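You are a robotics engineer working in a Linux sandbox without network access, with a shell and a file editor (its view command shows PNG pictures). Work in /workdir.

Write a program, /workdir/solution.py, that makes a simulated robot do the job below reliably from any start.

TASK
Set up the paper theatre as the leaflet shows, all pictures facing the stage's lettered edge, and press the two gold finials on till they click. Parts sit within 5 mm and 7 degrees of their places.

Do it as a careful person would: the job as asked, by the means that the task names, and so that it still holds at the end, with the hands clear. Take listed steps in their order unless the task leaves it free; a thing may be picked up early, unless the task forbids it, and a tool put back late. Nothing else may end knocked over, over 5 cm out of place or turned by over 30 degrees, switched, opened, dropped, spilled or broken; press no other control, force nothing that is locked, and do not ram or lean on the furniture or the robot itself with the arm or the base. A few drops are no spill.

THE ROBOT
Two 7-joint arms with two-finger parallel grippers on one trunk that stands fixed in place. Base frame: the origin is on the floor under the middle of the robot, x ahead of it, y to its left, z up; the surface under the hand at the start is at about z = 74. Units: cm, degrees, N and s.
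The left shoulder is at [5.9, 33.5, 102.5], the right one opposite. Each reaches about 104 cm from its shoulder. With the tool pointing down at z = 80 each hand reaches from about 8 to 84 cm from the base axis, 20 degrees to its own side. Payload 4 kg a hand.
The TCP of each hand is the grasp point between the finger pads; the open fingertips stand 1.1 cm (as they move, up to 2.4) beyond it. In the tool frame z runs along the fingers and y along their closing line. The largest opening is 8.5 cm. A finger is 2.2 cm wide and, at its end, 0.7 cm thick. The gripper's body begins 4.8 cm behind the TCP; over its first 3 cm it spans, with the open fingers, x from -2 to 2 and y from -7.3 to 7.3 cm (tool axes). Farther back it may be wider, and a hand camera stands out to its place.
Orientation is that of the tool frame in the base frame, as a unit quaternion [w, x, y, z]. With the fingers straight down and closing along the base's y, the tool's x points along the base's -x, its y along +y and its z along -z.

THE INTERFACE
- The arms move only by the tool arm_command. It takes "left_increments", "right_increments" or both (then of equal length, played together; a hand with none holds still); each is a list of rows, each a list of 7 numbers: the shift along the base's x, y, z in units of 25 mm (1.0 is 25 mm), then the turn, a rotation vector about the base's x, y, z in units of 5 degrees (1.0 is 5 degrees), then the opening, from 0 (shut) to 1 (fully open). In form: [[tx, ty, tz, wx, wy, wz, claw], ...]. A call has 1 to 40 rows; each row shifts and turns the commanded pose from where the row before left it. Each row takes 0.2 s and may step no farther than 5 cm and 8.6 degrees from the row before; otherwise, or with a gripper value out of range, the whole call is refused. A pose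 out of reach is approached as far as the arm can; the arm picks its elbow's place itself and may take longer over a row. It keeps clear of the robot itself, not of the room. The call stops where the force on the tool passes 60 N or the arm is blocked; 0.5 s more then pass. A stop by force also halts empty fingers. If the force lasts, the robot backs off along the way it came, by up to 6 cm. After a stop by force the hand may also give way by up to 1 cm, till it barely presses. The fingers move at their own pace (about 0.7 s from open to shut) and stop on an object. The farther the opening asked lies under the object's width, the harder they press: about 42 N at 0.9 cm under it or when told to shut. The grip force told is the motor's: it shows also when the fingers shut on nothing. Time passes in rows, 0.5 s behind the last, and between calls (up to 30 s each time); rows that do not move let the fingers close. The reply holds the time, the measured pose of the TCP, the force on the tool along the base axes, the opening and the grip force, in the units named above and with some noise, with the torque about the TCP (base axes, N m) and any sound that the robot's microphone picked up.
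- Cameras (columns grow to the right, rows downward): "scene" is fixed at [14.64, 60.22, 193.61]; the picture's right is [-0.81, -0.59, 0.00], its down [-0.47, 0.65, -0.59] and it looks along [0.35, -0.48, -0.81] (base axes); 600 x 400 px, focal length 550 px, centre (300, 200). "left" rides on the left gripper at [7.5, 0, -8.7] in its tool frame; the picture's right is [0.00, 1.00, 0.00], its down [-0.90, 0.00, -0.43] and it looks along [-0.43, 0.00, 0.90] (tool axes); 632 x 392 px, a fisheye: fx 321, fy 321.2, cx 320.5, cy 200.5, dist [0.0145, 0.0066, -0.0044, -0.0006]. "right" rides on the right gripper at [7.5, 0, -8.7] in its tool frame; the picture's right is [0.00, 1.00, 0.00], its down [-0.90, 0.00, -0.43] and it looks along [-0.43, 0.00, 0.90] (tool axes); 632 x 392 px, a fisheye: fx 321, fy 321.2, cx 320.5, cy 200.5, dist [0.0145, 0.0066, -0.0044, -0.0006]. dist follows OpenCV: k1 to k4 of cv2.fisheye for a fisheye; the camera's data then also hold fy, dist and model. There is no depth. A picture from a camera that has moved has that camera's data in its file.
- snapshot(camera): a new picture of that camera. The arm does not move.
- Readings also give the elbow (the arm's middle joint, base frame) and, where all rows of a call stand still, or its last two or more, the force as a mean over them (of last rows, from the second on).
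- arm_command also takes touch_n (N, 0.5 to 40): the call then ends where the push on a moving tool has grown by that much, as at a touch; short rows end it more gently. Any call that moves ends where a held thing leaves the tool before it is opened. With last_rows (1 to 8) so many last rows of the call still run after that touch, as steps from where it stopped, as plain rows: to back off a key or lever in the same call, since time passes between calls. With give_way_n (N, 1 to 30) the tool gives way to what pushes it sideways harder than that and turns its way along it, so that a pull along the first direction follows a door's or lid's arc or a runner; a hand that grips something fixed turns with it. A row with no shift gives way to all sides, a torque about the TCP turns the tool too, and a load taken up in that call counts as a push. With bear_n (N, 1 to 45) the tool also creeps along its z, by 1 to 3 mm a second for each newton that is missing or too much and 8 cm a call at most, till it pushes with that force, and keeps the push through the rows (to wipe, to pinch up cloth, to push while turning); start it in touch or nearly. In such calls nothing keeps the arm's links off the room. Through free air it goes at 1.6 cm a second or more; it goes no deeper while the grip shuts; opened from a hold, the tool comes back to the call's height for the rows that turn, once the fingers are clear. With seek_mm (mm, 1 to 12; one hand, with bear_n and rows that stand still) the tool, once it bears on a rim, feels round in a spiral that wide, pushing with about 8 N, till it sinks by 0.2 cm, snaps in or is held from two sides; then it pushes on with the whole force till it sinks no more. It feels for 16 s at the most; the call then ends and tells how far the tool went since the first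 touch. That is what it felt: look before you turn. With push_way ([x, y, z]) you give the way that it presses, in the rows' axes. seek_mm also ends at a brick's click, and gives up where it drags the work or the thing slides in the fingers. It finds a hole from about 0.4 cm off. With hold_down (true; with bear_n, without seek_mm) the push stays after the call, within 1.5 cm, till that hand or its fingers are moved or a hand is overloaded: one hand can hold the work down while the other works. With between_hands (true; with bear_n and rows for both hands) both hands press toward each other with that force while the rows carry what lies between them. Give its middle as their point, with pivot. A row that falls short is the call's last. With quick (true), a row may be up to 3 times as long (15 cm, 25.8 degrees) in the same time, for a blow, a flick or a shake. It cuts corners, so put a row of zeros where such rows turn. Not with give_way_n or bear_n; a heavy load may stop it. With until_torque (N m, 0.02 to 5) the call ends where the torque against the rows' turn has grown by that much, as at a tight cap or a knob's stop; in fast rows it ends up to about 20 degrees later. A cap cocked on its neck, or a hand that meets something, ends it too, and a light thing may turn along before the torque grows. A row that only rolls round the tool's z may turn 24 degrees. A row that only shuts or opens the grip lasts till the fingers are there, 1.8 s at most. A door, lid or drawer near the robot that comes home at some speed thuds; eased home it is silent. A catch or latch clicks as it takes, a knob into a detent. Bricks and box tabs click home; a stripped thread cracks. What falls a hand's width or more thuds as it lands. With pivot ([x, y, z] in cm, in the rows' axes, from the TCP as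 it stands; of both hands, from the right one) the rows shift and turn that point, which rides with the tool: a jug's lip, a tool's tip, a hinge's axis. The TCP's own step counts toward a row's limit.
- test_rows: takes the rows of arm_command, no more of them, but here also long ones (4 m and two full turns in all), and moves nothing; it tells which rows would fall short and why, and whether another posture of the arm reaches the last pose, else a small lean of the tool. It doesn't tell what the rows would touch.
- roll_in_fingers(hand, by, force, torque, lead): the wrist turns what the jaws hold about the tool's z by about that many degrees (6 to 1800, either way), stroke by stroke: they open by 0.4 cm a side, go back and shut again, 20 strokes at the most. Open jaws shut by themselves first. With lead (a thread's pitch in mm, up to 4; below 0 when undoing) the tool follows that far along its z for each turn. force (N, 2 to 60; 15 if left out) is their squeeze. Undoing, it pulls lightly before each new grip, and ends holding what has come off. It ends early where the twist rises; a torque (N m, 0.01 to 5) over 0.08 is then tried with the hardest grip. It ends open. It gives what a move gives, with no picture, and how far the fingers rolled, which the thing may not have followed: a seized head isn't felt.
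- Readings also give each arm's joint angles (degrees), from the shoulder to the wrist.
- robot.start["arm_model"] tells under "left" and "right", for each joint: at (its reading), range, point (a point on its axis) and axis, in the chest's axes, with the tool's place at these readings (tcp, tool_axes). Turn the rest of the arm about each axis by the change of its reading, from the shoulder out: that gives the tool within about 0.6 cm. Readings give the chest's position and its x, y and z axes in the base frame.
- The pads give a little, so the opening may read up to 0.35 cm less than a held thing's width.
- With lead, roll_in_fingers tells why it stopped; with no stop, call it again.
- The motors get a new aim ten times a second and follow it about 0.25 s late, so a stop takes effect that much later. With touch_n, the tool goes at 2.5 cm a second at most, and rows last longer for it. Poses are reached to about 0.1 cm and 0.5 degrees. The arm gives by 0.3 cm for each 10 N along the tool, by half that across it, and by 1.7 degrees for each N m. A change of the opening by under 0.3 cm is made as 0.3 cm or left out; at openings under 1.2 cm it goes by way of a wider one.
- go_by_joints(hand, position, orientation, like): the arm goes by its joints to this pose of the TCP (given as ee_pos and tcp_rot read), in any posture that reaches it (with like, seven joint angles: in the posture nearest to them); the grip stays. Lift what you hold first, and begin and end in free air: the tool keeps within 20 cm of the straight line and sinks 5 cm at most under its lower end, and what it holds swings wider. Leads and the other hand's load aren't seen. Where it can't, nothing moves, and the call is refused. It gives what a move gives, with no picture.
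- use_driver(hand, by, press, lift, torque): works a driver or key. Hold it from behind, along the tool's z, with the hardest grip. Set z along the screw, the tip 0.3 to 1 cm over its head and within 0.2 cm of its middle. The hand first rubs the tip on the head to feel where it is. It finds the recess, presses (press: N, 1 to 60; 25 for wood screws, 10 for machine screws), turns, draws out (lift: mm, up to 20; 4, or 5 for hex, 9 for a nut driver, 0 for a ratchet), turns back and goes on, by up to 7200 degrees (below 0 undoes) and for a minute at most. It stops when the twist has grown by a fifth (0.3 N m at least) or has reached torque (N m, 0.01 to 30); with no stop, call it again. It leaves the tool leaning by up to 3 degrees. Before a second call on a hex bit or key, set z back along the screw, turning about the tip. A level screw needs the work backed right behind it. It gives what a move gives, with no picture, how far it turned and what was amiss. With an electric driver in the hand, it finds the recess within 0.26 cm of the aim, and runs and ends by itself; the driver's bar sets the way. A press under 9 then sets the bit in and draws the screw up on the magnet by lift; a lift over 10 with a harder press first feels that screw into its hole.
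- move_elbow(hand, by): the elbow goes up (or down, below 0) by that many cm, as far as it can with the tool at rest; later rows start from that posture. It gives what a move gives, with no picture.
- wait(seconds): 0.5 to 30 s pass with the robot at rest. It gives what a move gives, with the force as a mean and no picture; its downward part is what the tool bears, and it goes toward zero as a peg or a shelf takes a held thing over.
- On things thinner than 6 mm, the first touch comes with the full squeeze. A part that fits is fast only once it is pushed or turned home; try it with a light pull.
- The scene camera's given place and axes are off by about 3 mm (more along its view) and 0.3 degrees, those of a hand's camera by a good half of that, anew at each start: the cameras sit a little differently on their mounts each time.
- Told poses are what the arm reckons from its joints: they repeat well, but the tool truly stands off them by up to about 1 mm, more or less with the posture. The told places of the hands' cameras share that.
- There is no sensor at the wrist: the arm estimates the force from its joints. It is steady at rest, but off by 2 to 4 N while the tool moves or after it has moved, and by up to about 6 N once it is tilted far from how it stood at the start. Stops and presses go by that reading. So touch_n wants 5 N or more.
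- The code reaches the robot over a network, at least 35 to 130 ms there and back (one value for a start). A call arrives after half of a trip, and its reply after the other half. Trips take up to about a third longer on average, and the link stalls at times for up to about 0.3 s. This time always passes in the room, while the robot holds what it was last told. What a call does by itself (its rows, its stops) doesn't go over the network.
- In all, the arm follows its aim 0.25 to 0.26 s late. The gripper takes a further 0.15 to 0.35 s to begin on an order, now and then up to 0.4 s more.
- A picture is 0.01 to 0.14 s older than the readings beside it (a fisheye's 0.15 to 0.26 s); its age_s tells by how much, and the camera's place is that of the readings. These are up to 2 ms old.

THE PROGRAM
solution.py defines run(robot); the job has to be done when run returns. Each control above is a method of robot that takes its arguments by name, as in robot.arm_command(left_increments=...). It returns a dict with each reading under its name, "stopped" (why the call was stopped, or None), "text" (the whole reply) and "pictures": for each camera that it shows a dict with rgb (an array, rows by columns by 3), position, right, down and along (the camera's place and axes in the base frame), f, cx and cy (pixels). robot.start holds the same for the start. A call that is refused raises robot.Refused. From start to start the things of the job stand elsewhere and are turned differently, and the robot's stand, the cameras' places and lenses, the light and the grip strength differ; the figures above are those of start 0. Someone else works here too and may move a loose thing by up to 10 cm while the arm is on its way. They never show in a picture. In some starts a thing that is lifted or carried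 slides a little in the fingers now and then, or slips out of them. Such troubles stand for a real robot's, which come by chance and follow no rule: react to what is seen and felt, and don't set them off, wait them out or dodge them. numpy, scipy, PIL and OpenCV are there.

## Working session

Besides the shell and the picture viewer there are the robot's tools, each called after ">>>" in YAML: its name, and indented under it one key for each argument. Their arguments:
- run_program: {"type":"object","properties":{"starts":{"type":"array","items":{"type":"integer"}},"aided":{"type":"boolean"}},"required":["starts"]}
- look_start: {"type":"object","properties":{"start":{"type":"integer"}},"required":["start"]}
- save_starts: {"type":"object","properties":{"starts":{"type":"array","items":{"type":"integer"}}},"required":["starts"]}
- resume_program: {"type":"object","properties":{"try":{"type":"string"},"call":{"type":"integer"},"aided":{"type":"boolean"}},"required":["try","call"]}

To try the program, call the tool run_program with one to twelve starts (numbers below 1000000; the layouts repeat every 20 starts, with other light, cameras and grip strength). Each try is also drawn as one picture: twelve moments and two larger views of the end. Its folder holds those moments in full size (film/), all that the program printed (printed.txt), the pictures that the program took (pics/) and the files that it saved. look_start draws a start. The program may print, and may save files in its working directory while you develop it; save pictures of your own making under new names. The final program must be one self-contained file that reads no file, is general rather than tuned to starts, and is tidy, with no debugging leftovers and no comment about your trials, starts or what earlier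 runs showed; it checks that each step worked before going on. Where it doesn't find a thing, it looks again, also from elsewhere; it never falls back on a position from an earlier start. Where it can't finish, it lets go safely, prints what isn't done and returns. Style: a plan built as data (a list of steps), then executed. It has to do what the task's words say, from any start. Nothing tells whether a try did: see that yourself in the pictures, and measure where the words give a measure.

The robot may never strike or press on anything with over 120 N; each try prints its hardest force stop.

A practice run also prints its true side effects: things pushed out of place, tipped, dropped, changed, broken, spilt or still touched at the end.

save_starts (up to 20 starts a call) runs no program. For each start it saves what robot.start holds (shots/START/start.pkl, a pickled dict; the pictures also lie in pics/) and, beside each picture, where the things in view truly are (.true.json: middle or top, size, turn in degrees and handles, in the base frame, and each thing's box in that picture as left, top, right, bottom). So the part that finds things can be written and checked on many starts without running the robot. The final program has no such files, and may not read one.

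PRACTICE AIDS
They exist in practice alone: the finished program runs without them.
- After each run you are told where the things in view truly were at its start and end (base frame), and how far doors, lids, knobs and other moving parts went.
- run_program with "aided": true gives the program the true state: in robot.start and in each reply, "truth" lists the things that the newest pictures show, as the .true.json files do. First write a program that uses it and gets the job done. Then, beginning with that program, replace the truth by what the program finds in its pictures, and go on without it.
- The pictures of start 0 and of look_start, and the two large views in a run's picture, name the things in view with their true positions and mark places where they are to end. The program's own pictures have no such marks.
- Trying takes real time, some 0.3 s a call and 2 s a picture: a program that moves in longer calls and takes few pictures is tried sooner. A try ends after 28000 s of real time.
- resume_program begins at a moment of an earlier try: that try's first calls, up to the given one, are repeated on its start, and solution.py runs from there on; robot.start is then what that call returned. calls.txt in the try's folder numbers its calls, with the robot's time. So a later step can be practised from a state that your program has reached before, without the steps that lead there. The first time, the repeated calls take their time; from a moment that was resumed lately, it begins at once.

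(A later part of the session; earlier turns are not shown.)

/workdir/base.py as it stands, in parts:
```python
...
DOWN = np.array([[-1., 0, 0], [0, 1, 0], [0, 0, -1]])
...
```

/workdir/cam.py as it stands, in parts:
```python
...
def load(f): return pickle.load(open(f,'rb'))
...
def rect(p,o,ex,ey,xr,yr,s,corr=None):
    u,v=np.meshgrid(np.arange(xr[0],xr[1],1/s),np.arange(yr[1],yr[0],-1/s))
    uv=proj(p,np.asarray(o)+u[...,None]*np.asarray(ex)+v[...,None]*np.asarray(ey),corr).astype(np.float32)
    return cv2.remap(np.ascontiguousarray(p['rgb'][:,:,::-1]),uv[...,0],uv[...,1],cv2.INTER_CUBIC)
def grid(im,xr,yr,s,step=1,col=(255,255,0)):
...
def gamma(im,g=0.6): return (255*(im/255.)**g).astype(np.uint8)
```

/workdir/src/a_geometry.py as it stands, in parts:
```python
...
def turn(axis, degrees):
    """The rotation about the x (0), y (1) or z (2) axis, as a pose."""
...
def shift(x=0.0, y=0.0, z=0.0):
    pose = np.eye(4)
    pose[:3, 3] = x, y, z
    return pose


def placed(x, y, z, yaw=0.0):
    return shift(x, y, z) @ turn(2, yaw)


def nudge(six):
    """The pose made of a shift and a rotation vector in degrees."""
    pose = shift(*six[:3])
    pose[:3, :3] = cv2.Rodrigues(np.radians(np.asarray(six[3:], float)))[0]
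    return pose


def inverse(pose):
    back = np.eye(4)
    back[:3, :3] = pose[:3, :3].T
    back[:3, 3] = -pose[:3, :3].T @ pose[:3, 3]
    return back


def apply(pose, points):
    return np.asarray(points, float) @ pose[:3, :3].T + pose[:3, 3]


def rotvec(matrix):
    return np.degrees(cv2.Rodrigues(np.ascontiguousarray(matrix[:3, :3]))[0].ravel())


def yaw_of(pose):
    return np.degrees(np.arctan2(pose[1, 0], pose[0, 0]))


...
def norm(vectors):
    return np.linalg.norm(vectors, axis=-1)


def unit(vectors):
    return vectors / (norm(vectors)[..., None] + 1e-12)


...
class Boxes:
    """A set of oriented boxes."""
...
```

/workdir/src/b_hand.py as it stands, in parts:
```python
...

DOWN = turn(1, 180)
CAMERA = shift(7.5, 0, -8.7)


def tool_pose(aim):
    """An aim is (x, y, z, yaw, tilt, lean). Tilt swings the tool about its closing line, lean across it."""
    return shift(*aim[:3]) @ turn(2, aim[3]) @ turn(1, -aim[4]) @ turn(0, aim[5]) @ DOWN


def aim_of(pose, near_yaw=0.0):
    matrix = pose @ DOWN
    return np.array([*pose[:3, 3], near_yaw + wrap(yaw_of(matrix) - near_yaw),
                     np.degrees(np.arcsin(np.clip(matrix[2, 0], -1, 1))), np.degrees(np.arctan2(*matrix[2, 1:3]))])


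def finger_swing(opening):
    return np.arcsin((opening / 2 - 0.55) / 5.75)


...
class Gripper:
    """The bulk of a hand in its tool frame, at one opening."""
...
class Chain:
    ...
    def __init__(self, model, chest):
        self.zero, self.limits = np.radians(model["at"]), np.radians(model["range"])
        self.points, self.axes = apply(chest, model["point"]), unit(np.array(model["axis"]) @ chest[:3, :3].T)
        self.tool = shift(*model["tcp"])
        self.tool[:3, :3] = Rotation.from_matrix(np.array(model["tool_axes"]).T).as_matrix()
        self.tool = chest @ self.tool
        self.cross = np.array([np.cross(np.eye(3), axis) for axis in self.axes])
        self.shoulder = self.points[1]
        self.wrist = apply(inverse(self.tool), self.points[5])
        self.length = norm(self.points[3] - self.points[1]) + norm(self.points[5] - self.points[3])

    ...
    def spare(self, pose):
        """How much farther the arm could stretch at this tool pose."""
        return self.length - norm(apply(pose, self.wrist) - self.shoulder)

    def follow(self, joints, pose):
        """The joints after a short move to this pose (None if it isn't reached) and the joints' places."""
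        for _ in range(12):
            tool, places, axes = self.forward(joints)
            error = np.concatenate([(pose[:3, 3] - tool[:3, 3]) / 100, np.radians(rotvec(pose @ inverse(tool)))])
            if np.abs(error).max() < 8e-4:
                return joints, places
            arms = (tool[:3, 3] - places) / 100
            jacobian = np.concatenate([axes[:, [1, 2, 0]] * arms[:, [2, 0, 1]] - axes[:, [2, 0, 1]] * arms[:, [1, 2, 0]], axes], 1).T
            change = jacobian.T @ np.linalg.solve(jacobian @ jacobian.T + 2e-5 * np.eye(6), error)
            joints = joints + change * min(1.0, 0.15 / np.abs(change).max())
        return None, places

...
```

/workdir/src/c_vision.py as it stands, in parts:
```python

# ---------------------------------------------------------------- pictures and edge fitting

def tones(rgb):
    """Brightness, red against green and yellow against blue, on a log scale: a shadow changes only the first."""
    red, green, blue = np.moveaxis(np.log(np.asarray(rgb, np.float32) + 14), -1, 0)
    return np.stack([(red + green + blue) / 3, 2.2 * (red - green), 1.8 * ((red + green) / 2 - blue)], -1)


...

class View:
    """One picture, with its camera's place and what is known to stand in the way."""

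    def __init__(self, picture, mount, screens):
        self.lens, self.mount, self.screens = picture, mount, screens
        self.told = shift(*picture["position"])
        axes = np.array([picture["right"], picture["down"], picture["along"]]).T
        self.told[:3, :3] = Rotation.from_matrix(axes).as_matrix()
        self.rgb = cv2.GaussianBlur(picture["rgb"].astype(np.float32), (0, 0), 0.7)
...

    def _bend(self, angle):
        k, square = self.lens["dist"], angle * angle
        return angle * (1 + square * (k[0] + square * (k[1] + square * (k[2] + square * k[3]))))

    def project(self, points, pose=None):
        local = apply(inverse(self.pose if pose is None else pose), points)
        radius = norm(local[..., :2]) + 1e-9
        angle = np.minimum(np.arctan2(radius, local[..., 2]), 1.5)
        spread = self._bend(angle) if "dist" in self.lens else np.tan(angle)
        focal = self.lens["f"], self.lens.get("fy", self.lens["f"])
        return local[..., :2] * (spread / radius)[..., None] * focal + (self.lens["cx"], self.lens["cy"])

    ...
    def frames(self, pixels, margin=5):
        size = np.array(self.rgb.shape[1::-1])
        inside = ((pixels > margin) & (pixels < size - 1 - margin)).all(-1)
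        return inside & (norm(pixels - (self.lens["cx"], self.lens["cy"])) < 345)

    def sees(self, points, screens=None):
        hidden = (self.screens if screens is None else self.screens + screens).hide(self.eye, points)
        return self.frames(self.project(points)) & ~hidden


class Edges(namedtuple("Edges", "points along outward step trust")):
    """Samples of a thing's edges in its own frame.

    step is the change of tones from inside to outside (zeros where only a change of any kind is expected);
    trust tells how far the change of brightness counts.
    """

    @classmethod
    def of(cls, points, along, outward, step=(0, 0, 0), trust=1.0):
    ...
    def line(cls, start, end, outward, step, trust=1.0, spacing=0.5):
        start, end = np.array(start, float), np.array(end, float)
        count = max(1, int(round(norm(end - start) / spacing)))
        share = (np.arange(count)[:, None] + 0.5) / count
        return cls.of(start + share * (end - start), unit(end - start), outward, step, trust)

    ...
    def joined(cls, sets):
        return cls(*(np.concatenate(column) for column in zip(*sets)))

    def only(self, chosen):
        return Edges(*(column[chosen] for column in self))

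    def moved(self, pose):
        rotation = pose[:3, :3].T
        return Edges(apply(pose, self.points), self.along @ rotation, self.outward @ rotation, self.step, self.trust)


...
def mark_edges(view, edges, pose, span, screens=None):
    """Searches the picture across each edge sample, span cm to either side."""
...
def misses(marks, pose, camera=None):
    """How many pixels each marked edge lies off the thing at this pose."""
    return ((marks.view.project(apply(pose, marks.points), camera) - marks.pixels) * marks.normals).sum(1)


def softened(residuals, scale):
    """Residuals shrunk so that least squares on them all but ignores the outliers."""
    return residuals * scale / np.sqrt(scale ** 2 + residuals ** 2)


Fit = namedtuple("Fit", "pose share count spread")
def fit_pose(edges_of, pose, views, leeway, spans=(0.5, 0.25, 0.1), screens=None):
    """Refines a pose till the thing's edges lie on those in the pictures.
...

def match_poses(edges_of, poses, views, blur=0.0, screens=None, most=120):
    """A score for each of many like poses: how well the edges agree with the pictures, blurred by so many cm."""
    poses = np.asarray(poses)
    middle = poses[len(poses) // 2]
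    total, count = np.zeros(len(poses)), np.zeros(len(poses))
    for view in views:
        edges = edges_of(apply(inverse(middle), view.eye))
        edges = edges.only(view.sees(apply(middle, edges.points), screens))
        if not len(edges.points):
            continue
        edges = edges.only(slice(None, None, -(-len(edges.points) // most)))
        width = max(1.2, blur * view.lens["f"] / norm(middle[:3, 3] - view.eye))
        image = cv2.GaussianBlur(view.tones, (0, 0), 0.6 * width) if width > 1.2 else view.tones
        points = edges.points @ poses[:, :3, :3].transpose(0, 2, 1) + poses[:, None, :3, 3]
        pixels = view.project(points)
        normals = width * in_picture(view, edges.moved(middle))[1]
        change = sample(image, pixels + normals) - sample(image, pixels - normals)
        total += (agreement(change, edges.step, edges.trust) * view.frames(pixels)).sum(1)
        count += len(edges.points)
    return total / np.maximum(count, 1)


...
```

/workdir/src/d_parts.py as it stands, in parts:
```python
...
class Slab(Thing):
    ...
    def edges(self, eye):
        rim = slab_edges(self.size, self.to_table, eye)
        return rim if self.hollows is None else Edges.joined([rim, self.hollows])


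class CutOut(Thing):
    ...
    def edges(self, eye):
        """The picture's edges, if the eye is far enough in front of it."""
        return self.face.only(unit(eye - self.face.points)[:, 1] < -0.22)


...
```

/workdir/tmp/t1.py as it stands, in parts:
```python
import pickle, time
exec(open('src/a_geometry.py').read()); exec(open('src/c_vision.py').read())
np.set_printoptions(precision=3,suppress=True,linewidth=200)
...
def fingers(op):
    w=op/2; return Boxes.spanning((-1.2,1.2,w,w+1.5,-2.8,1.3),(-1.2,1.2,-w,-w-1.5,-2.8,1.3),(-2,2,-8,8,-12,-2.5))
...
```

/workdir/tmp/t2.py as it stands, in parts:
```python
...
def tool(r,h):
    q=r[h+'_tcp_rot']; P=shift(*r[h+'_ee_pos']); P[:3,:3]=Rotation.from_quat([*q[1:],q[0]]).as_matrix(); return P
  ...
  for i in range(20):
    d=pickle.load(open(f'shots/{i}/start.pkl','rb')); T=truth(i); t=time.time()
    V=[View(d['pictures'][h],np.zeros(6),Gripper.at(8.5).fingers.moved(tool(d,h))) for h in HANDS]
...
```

View /workdir/tmp/a.png

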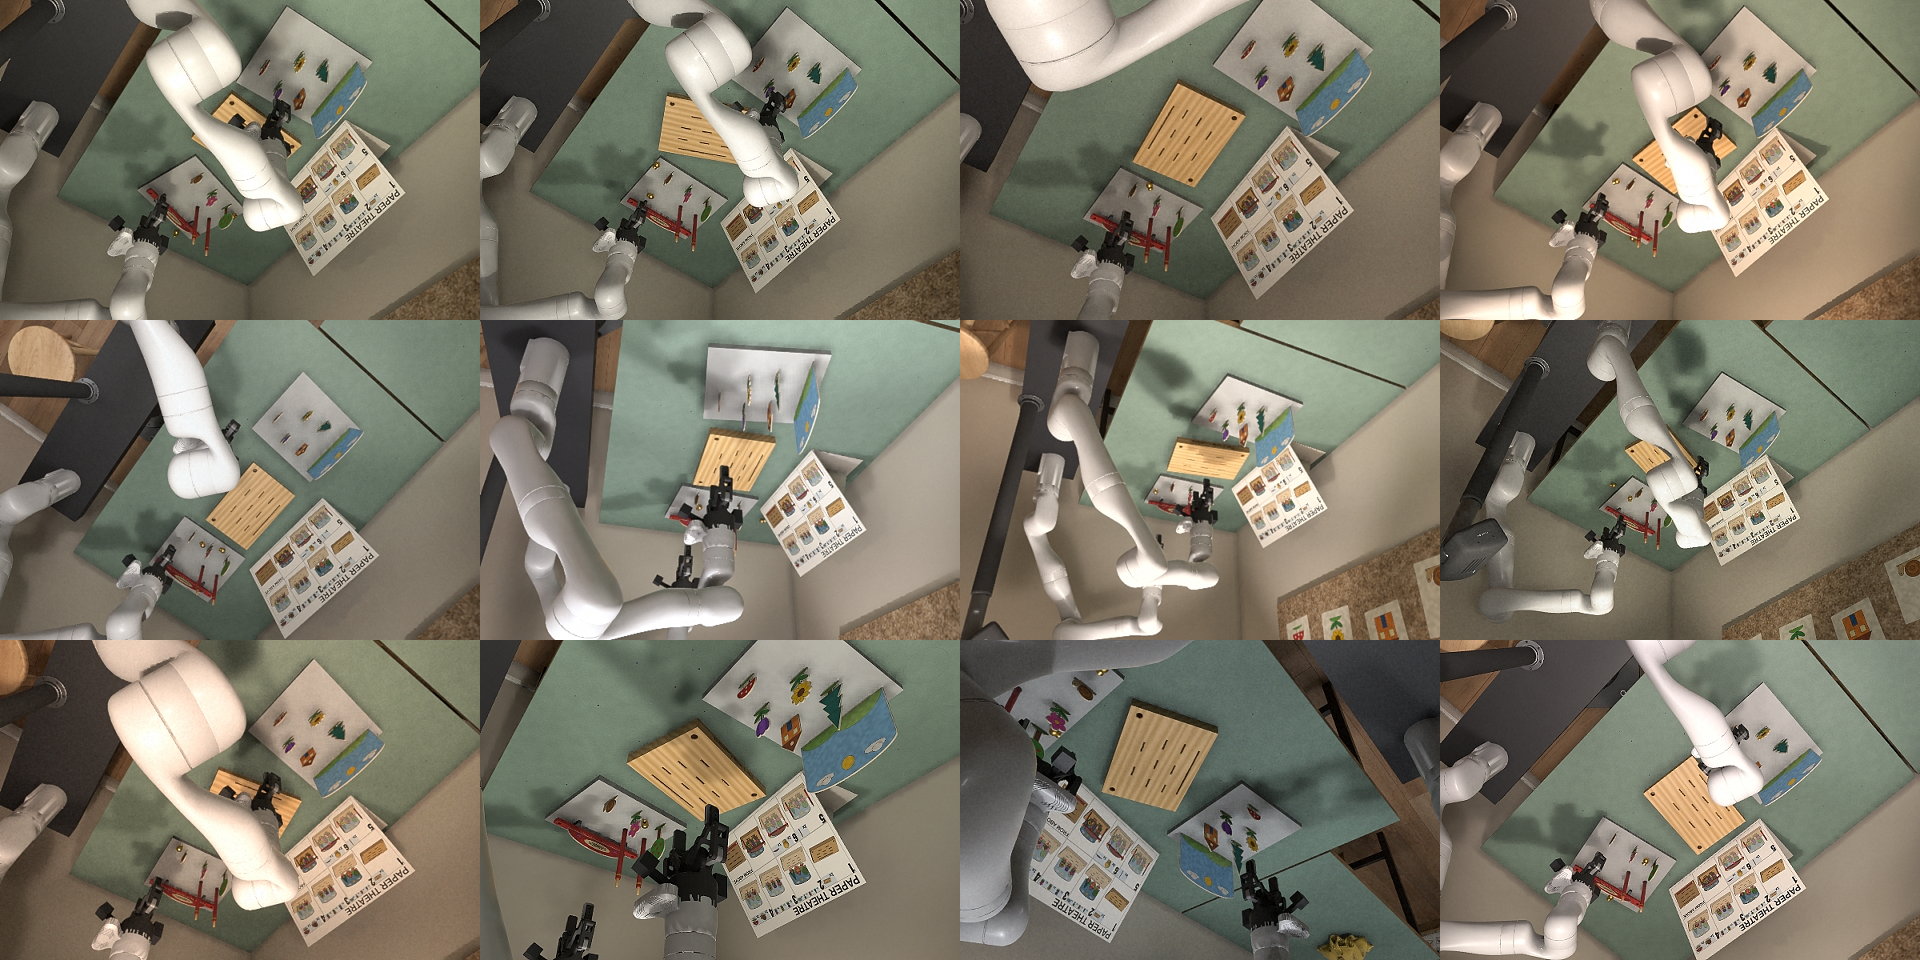

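```bash
cd /workdir && cat > tmp/t3.py <<'E'
import sys; sys.path.insert(0,'.')
from cam import *
ims=[]
for i in range(20):
    d=load(f'shots/{i}/start.pkl'); p=d['pictures']['scene']
    im=rect(p,[0,0,74],[1,0,0],[0,1,0],(20,125),(-80,50),3.6)
    im=grid(im,(20,125),(-80,50),3.6,10); cv2.putText(im,str(i),(30,40),0,.8,(0,0,255),2); ims.append(im)
cv2.imwrite('tmp/a.png',np.vstack([np.hstack(ims[r:r+5]) for r in range(0,10,5)]))
cv2.imwrite('tmp/b.png',np.vstack([np.hstack(ims[r:r+5]) for r in range(10,20,5)]))
E
python3 tmp/t3.py
```

```text
(no output)
```

View /workdir/tmp/a.png

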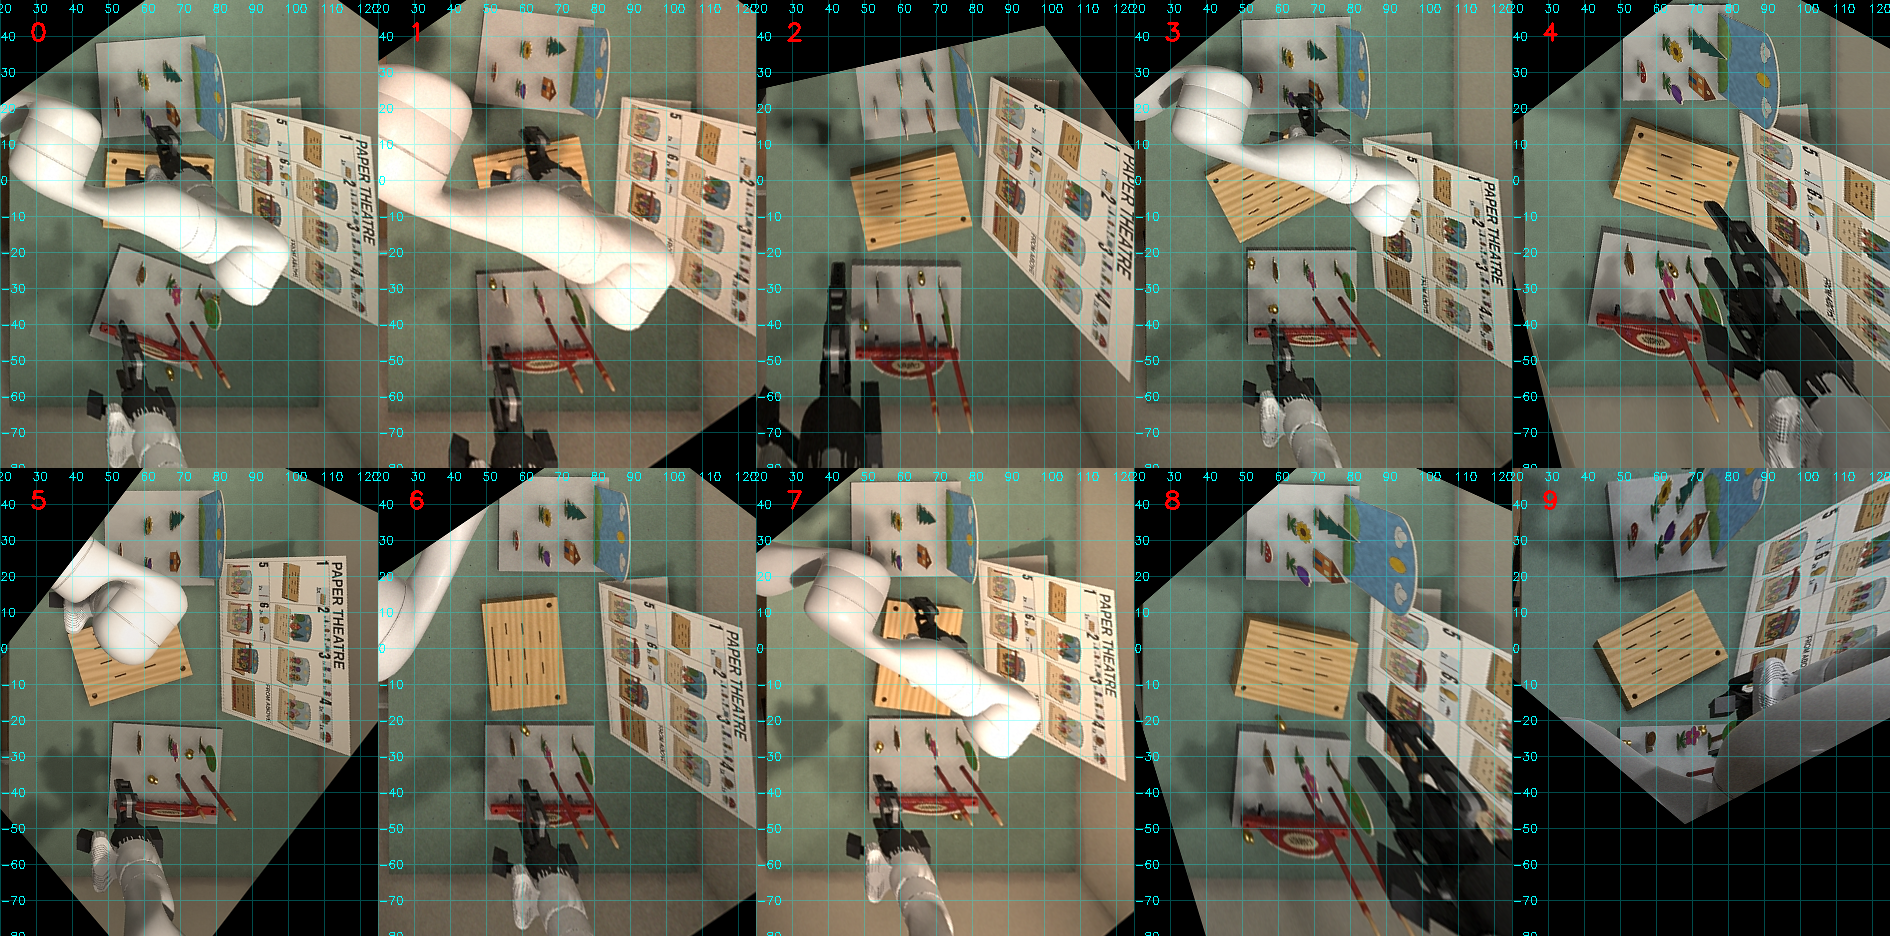

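View /workdir/tmp/b.png

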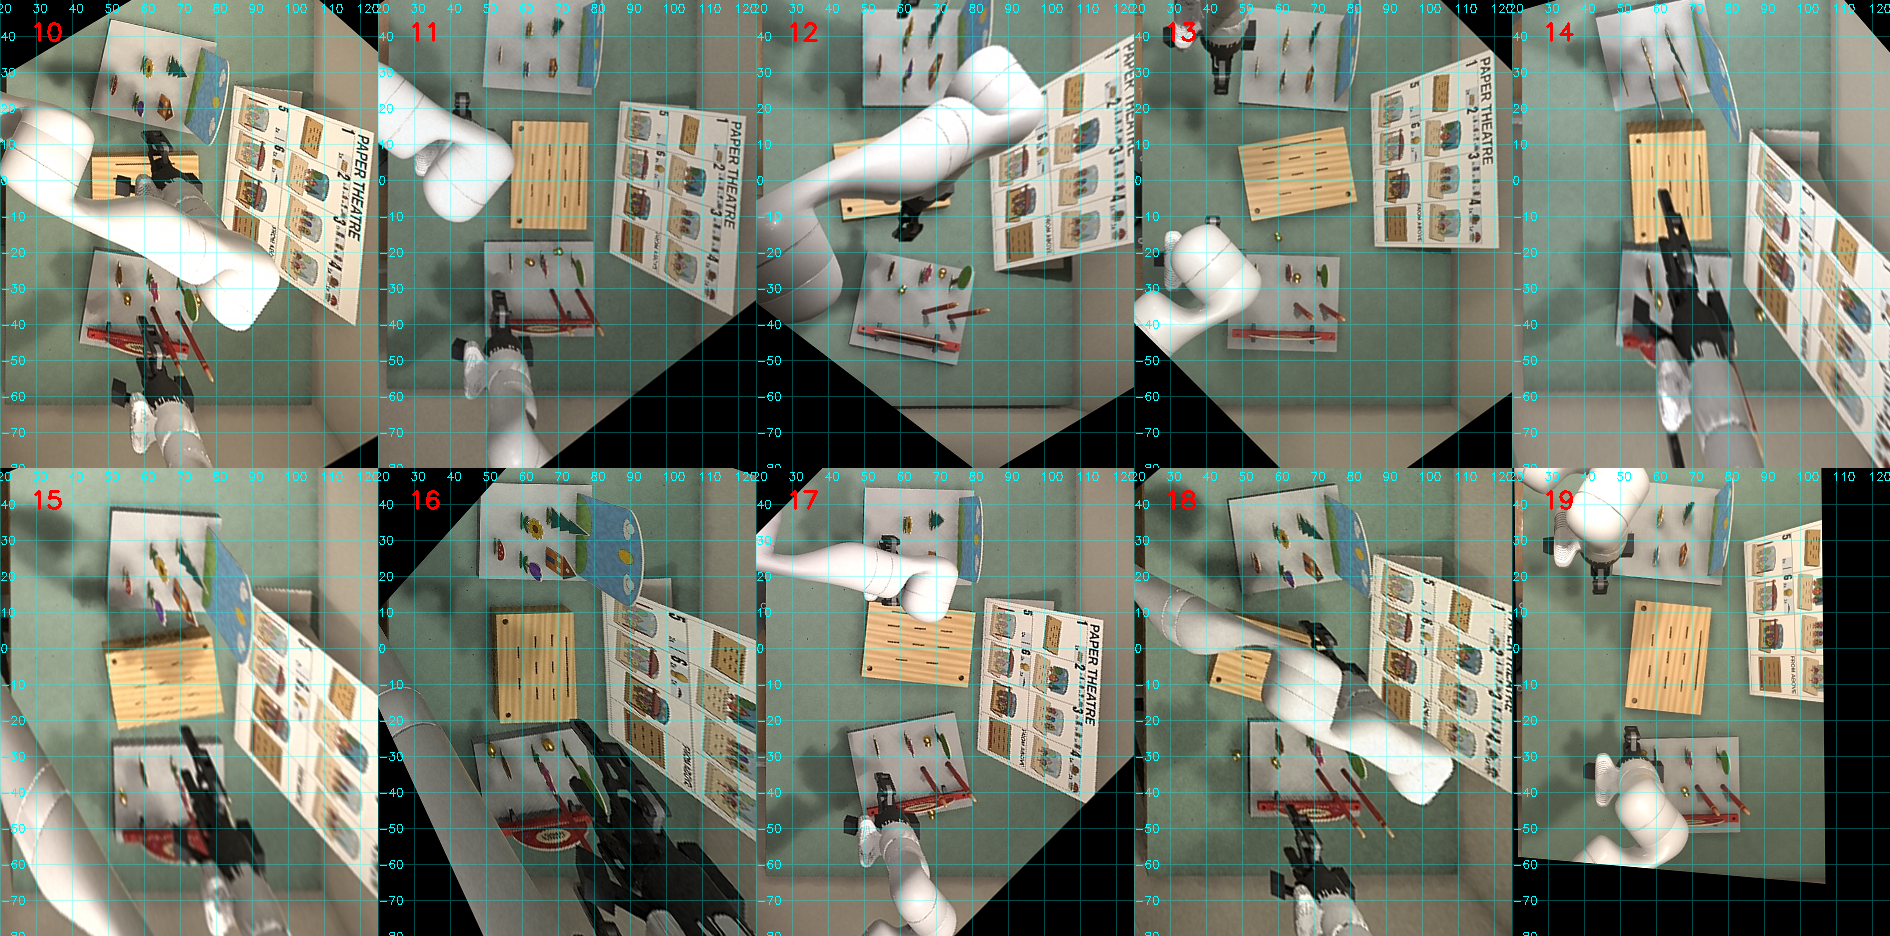

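```bash
cd /workdir
python3 - <<'E'
import sys; sys.path.insert(0,'.')
from cam import *
a=load('runs/004_start2/show_post.pkl')['rgb'][:,:,::-1]; b=load('runs/004_start2/arch_top.pkl')['rgb'][:,:,::-1]; c=load('runs/003_start0/rb2.pkl')['rgb'][:,:,::-1]; d=load('runs/003_start0/rb.pkl')['rgb'][:,:,::-1]
im=np.vstack([np.hstack([a,b[::-1,::-1]]),np.hstack([c[::-1,::-1],d[::-1,::-1]])])
cv2.imwrite('tmp/a.png',cv2.resize(gamma(im,.8),None,fx=1.55,fy=1.55,interpolation=cv2.INTER_CUBIC))
E
```

```text
(no output)
```

View /workdir/tmp/a.png

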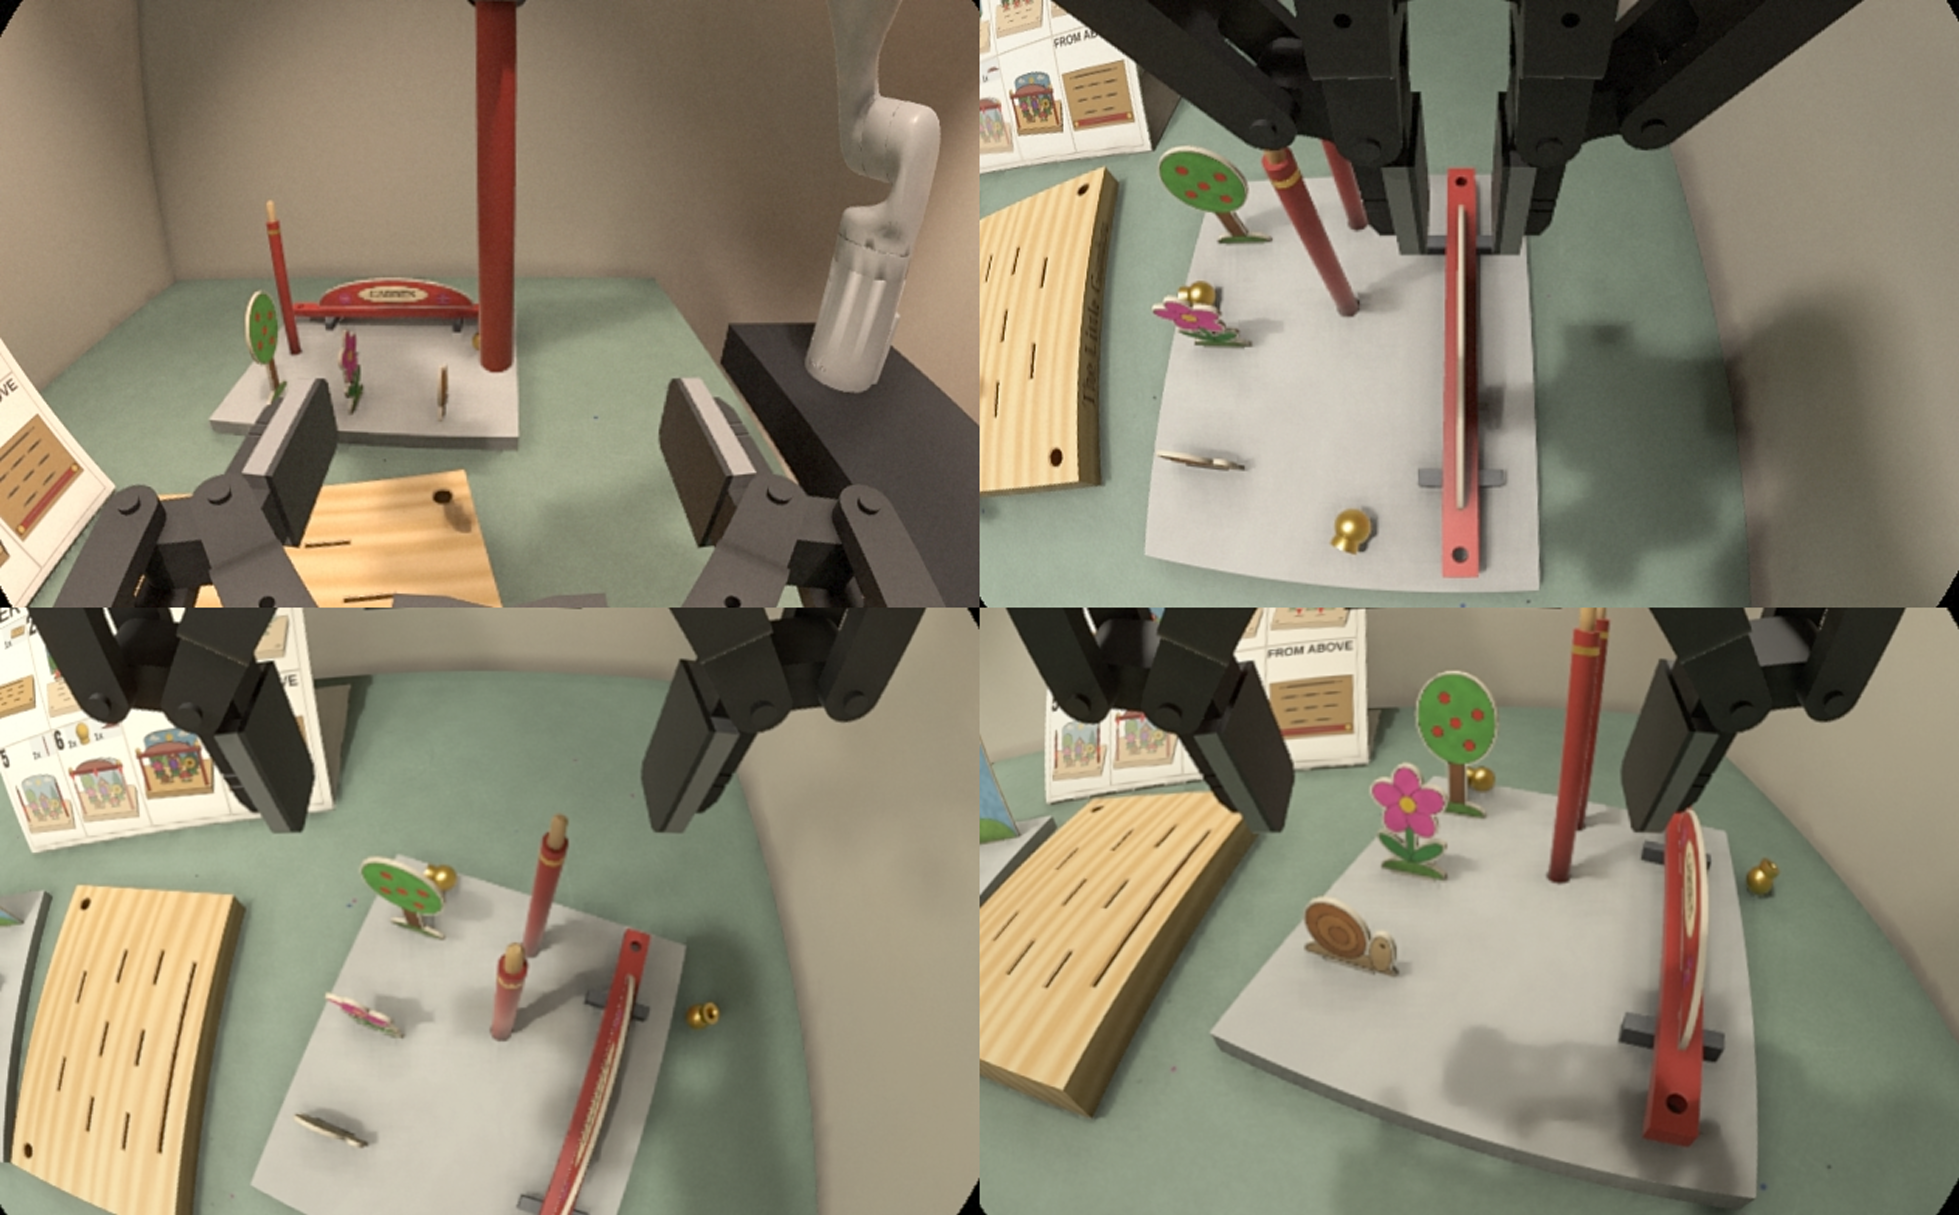

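```bash
cd /workdir && python3 - <<'E'
import re
p='src/b_hand.py'; s=open(p).read()
s=s.replace('''CAMERA = shift(7.5, 0, -8.7)
''','')
s=s.replace('''    return shift(*aim[:3]) @ turn(2, aim[3]) @ turn(1, -aim[4]) @ turn(0, aim[5]) @ DOWN
''','''    return shift(*aim[:3]) @ turn(2, aim[3]) @ turn(0, aim[5]) @ turn(1, 180 - aim[4])
''')
a=s.index('def aim_of'); b=s.index('def finger_swing')
s=s[:a]+'''def aim_of(pose):
    yaw, lean = np.arctan2(-pose[0, 1], pose[1, 1]), np.arcsin(np.clip(pose[2, 1], -1, 1))
    return np.array([*pose[:3, 3], *np.degrees([yaw, np.arctan2(-pose[2, 0], -pose[2, 2]), lean])])


def pose_of(position, quaternion):
    pose = shift(*position)
    pose[:3, :3] = Rotation.from_quat(np.roll(quaternion, -1)).as_matrix()
    return pose


def pose_from_axes(position, axes):
    pose = shift(*position)
    pose[:3, :3] = Rotation.from_matrix(np.transpose(axes)).as_matrix()
    return pose


'''+s[b:]
s=s.replace('DOWN = turn(1, 180)\n\n\n','')
s=s.replace('''        self.tool = shift(*model["tcp"])
        self.tool[:3, :3] = Rotation.from_matrix(np.array(model["tool_axes"]).T).as_matrix()
        self.tool = chest @ self.tool
''','''        self.tool = chest @ pose_from_axes(model["tcp"], model["tool_axes"])
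''')
s=s.replace('''    def follow(self, joints, pose):''','''    def drawn_in(self, pose, spare):
        """The pose, moved level toward the shoulder till the arm has so much to spare."""
        stretch = apply(pose, self.wrist) - self.shoulder
        excess = norm(stretch[:2]) - np.sqrt(max((self.length - spare) ** 2 - stretch[2] ** 2, 0))
        return shift(*(-max(excess, 0) * unit(stretch[:2]))) @ pose

    def follow(self, joints, pose):''')
s+='''

def along_links(places):
    """Points along the upper arm and the forearm."""
    return np.concatenate([np.linspace(places[1], places[3], 7)[2:-1], np.linspace(places[3], places[5], 6)])
'''
open(p,'w').write(s)

p='src/c_vision.py'; s=open(p).read()
a=s.index('class View:'); b=s.index('    def _bend')
s=s[:a]+'''def told_pose(picture):
    return pose_from_axes(picture["position"], [picture["right"], picture["down"], picture["along"]])


class Camera:
    """A lens at a pose, and what is known to stand in its way."""

    def __init__(self, lens, pose, screens):
        self.lens, self.pose, self.screens = lens, pose, screens

    @property
    def eye(self):
        return self.pose[:3, 3]

'''+s[b:]
s=s.replace('size = np.array(self.rgb.shape[1::-1])','size = np.array(self.lens["rgb"].shape[1::-1])')
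s=s.replace('''class Edges(namedtuple''','''class View(Camera):
    """One picture. The mount is how far the camera truly sits off its told pose."""

    def __init__(self, picture, mount, screens):
        self.told = told_pose(picture)
        super().__init__(picture, self.told @ nudge(mount), screens)
        self.rgb = cv2.GaussianBlur(picture["rgb"].astype(np.float32), (0, 0), 0.7)
        self.tones = tones(self.rgb).astype(np.float32)


class Edges(namedtuple''')
s=s.replace('''def match_poses(''','''def fit_mount(edges_of, pose, views, mount):
    """Finds how a hand's camera sits from its views of one level thing; gives the mount and the thing's pose."""
    leeway = np.concatenate([(2, 2, 5), (0.2, 0.2, 0.25, 0.2, 0.2, 0.2), np.full(3 * len(views), 0.02)])
    values, first = np.concatenate([np.zeros(3), mount, np.zeros(3 * len(views))]) / leeway, pose

    def unpack(values):
        values = values * leeway
        cameras = [shift(*wobble) @ view.told @ nudge(values[3:9]) for view, wobble in zip(views, values[9:].reshape(-1, 3))]
        return first @ placed(values[0], values[1], 0, values[2]), values[3:9], cameras

    for span in (0.5, 0.25, 0.1):
        marks = [mark_edges(view, edges_of(apply(inverse(pose), view.eye)), pose, span) for view in views]

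        def residuals(values):
            trial, _, cameras = unpack(values)
            return np.concatenate([softened(misses(mark, trial, camera), max(0.8, 6 * span)) * mark.weights
                                   for mark, camera in zip(marks, cameras)] + [values])

        values = least_squares(residuals, values, method="lm", xtol=1e-4, ftol=1e-5).x
        pose, mount, cameras = unpack(values)
        for view, camera in zip(views, cameras):
            view.pose = camera
    met = sum(int((np.abs(misses(mark, pose)) < 1.1).sum()) for mark in marks)
    return mount, Fit(pose, met / max(1, sum(mark.expected for mark in marks)), met, None)


def match_poses(''')
open(p,'w').write(s)
E
python3 - <<'E'
import os; os.chdir('/workdir')
for f in 'a_geometry b_hand c_vision'.split(): exec(open(f'src/{f}.py').read())
for a in ([1,2,3,40,20,3],[1,2,3,-140,-100,-5],[0,0,0,0,0,0]): print(aim_of(tool_pose(a)))
print(tool_pose([0,0,0,0,20,0]).round(2))
import pickle
for i in (0,2,6,9):
    d=pickle.load(open(f'shots/{i}/start.pkl','rb'))
    for h in HANDS:
        T=pose_of(d[h+'_ee_pos'],d[h+'_tcp_rot']); C=inverse(T)@told_pose(d['pictures'][h]); print(i,h,d[h+'_ee_pos'],C[:3,3].round(2),C[:3,2].round(3),{k:v for k,v in d['pictures'][h].items() if k in('f','cx','cy','age_s')})
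E
```

```text
[ 1.  2.  3. 40. 20.  3.]
[   1.    2.    3. -140. -100.   -5.]
[ 0.0000000e+00  0.0000000e+00  0.0000000e+00 -0.0000000e+00
  7.0167093e-15  0.0000000e+00]
[[-0.94  0.    0.34  0.  ]
 [ 0.    1.    0.    0.  ]
 [-0.34  0.   -0.94  0.  ]
 [ 0.    0.    0.    1.  ]]
0 left [50.11, 20.92, 105.32] [ 7.51  0.02 -8.73] [-0.43  -0.     0.903] {'f': 321.0, 'cx': 320.5, 'cy': 200.5, 'age_s': 0.238}
0 right [42.57, -17.46, 108.2] [ 7.5  -0.07 -8.73] [-0.431  0.     0.902] {'f': 321.0, 'cx': 320.5, 'cy': 200.5, 'age_s': 0.243}
2 left [44.16, 12.75, 109.53] [ 7.43  0.04 -8.72] [-0.43   0.     0.903] {'f': 321.0, 'cx': 320.5, 'cy': 200.5, 'age_s': 0.192}
2 right [49.83, -21.52, 100.04] [ 7.6  -0.06 -8.73] [-0.431  0.001  0.902] {'f': 321.0, 'cx': 320.5, 'cy': 200.5, 'age_s': 0.235}
6 left [40.37, 65.27, 101.35] [ 7.46  0.04 -8.73] [-0.43   0.     0.903] {'f': 321.0, 'cx': 320.5, 'cy': 200.5, 'age_s': 0.223}
6 right [50.94, -18.91, 99.43] [ 7.56 -0.08 -8.75] [-0.43   0.     0.903] {'f': 321.0, 'cx': 320.5, 'cy': 200.5, 'age_s': 0.188}
9 left [48.66, 24.16, 99.52] [ 7.47 -0.02 -8.74] [-0.432 -0.     0.902] {'f': 321.0, 'cx': 320.5, 'cy': 200.5, 'age_s': 0.155}
9 right [54.68, -30.74, 99.17] [ 7.57  0.03 -8.74] [-0.431 -0.001  0.902] {'f': 321.0, 'cx': 320.5, 'cy': 200.5, 'age_s': 0.239}
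```

```bash
cd /workdir && cat > tmp/t4.py <<'E'
import pickle, time, sys
sys.path.insert(0,'.')
for f in 'a_geometry b_hand c_vision d_parts'.split(): exec(open(f'src/{f}.py').read())
np.set_printoptions(precision=2,suppress=True,linewidth=200)
def draw(v,edges,im=None,k=1):
    if im is None: im=cv2.resize(np.ascontiguousarray(v.lens['rgb'][:,:,::-1]),None,fx=k,fy=k,interpolation=cv2.INTER_CUBIC)
    e=edges.only(v.sees(edges.points))
    for u in v.project(e.points): cv2.circle(im,(int((u[0]+.5)*k),int((u[1]+.5)*k)),1,(255,0,255),-1)
    return im
ims=[]
for i in (6,11,13,2,14,5):
    d=pickle.load(open(f'shots/{i}/start.pkl','rb'))
    V=[View(d['pictures'][h],np.zeros(6),Gripper.at(8.5).fingers.moved(pose_of(d[h+'_ee_pos'],d[h+'_tcp_rot']))) for h in HANDS]+[View(d['pictures']['scene'],np.zeros(6),Boxes())]
    best=None
    for lean in range(14,46,3):
        L=29.7;top=np.array([0,L*np.sin(np.radians(lean)),L*np.cos(np.radians(lean))])
        E=Edges.joined([Edges.line((-21,0,0),(21,0,0),(0,-1,0),(-1,-.3,0),spacing=1)]+[Edges.line((21*s,0,0),top+(21*s,0,0),(s,0,0),(-1,0,0),spacing=1) for s in(-1,1)]+[Edges.line(top-(21,0,0),top+(21,0,0),(0,0,1),(-1,0,0),spacing=1)])
        C=np.array([placed(x,y,74,-90+a) for x in np.arange(79,92,1.) for y in np.arange(-12,13,1.) for a in (-8,-6,-4,-2,0,2,4,6,8)])
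        s=match_poses(lambda e:E,C,V,.7,most=60)
        if best is None or s.max()>best[0]: best=(s.max(),lean,C[s.argmax()],E)
    print(i,round(best[0],2),best[1],best[2][:3,3],yaw_of(best[2]))
    f=fit_pose(lambda e:best[3],best[2],V,(1,1,0,3,0,2),(1,.5,.3)); print('  ',f.share,rotvec(inverse(best[2])@f.pose),f.pose[:3,3])
    ims.append(draw(V[2],best[3].moved(f.pose)))
cv2.imwrite('tmp/a.png',np.vstack([np.hstack(ims[:3]),np.hstack(ims[3:])]))
E
python3 tmp/t4.py
```

```text
6 0.91 32 [83. -3. 74.] -86.0
   0.7878787878787878 [-1.37  0.    0.44] [82.81 -3.33 74.  ]
11 0.85 32 [86.  1. 74.] -94.0
   0.8866995073891626 [-0.09 -0.   -0.08] [85.66  1.01 74.  ]
13 0.78 29 [87.  2. 74.] -88.0
   0.7149532710280374 [-3.81  0.   -0.52] [86.27  1.59 74.  ]
2 0.76 29 [84.  8. 74.] -94.0
   0.6729857819905213 [-0.59  0.    0.62] [83.79  7.94 74.  ]
14 0.69 29 [85. -6. 74.] -94.0
   0.5953488372093023 [-0.87  0.    1.21] [84.29 -6.09 74.  ]
5 0.76 32 [81.  4. 74.] -90.0
   0.7685185185185185 [-0.53  0.    1.14] [81.12  3.83 74.  ]
```

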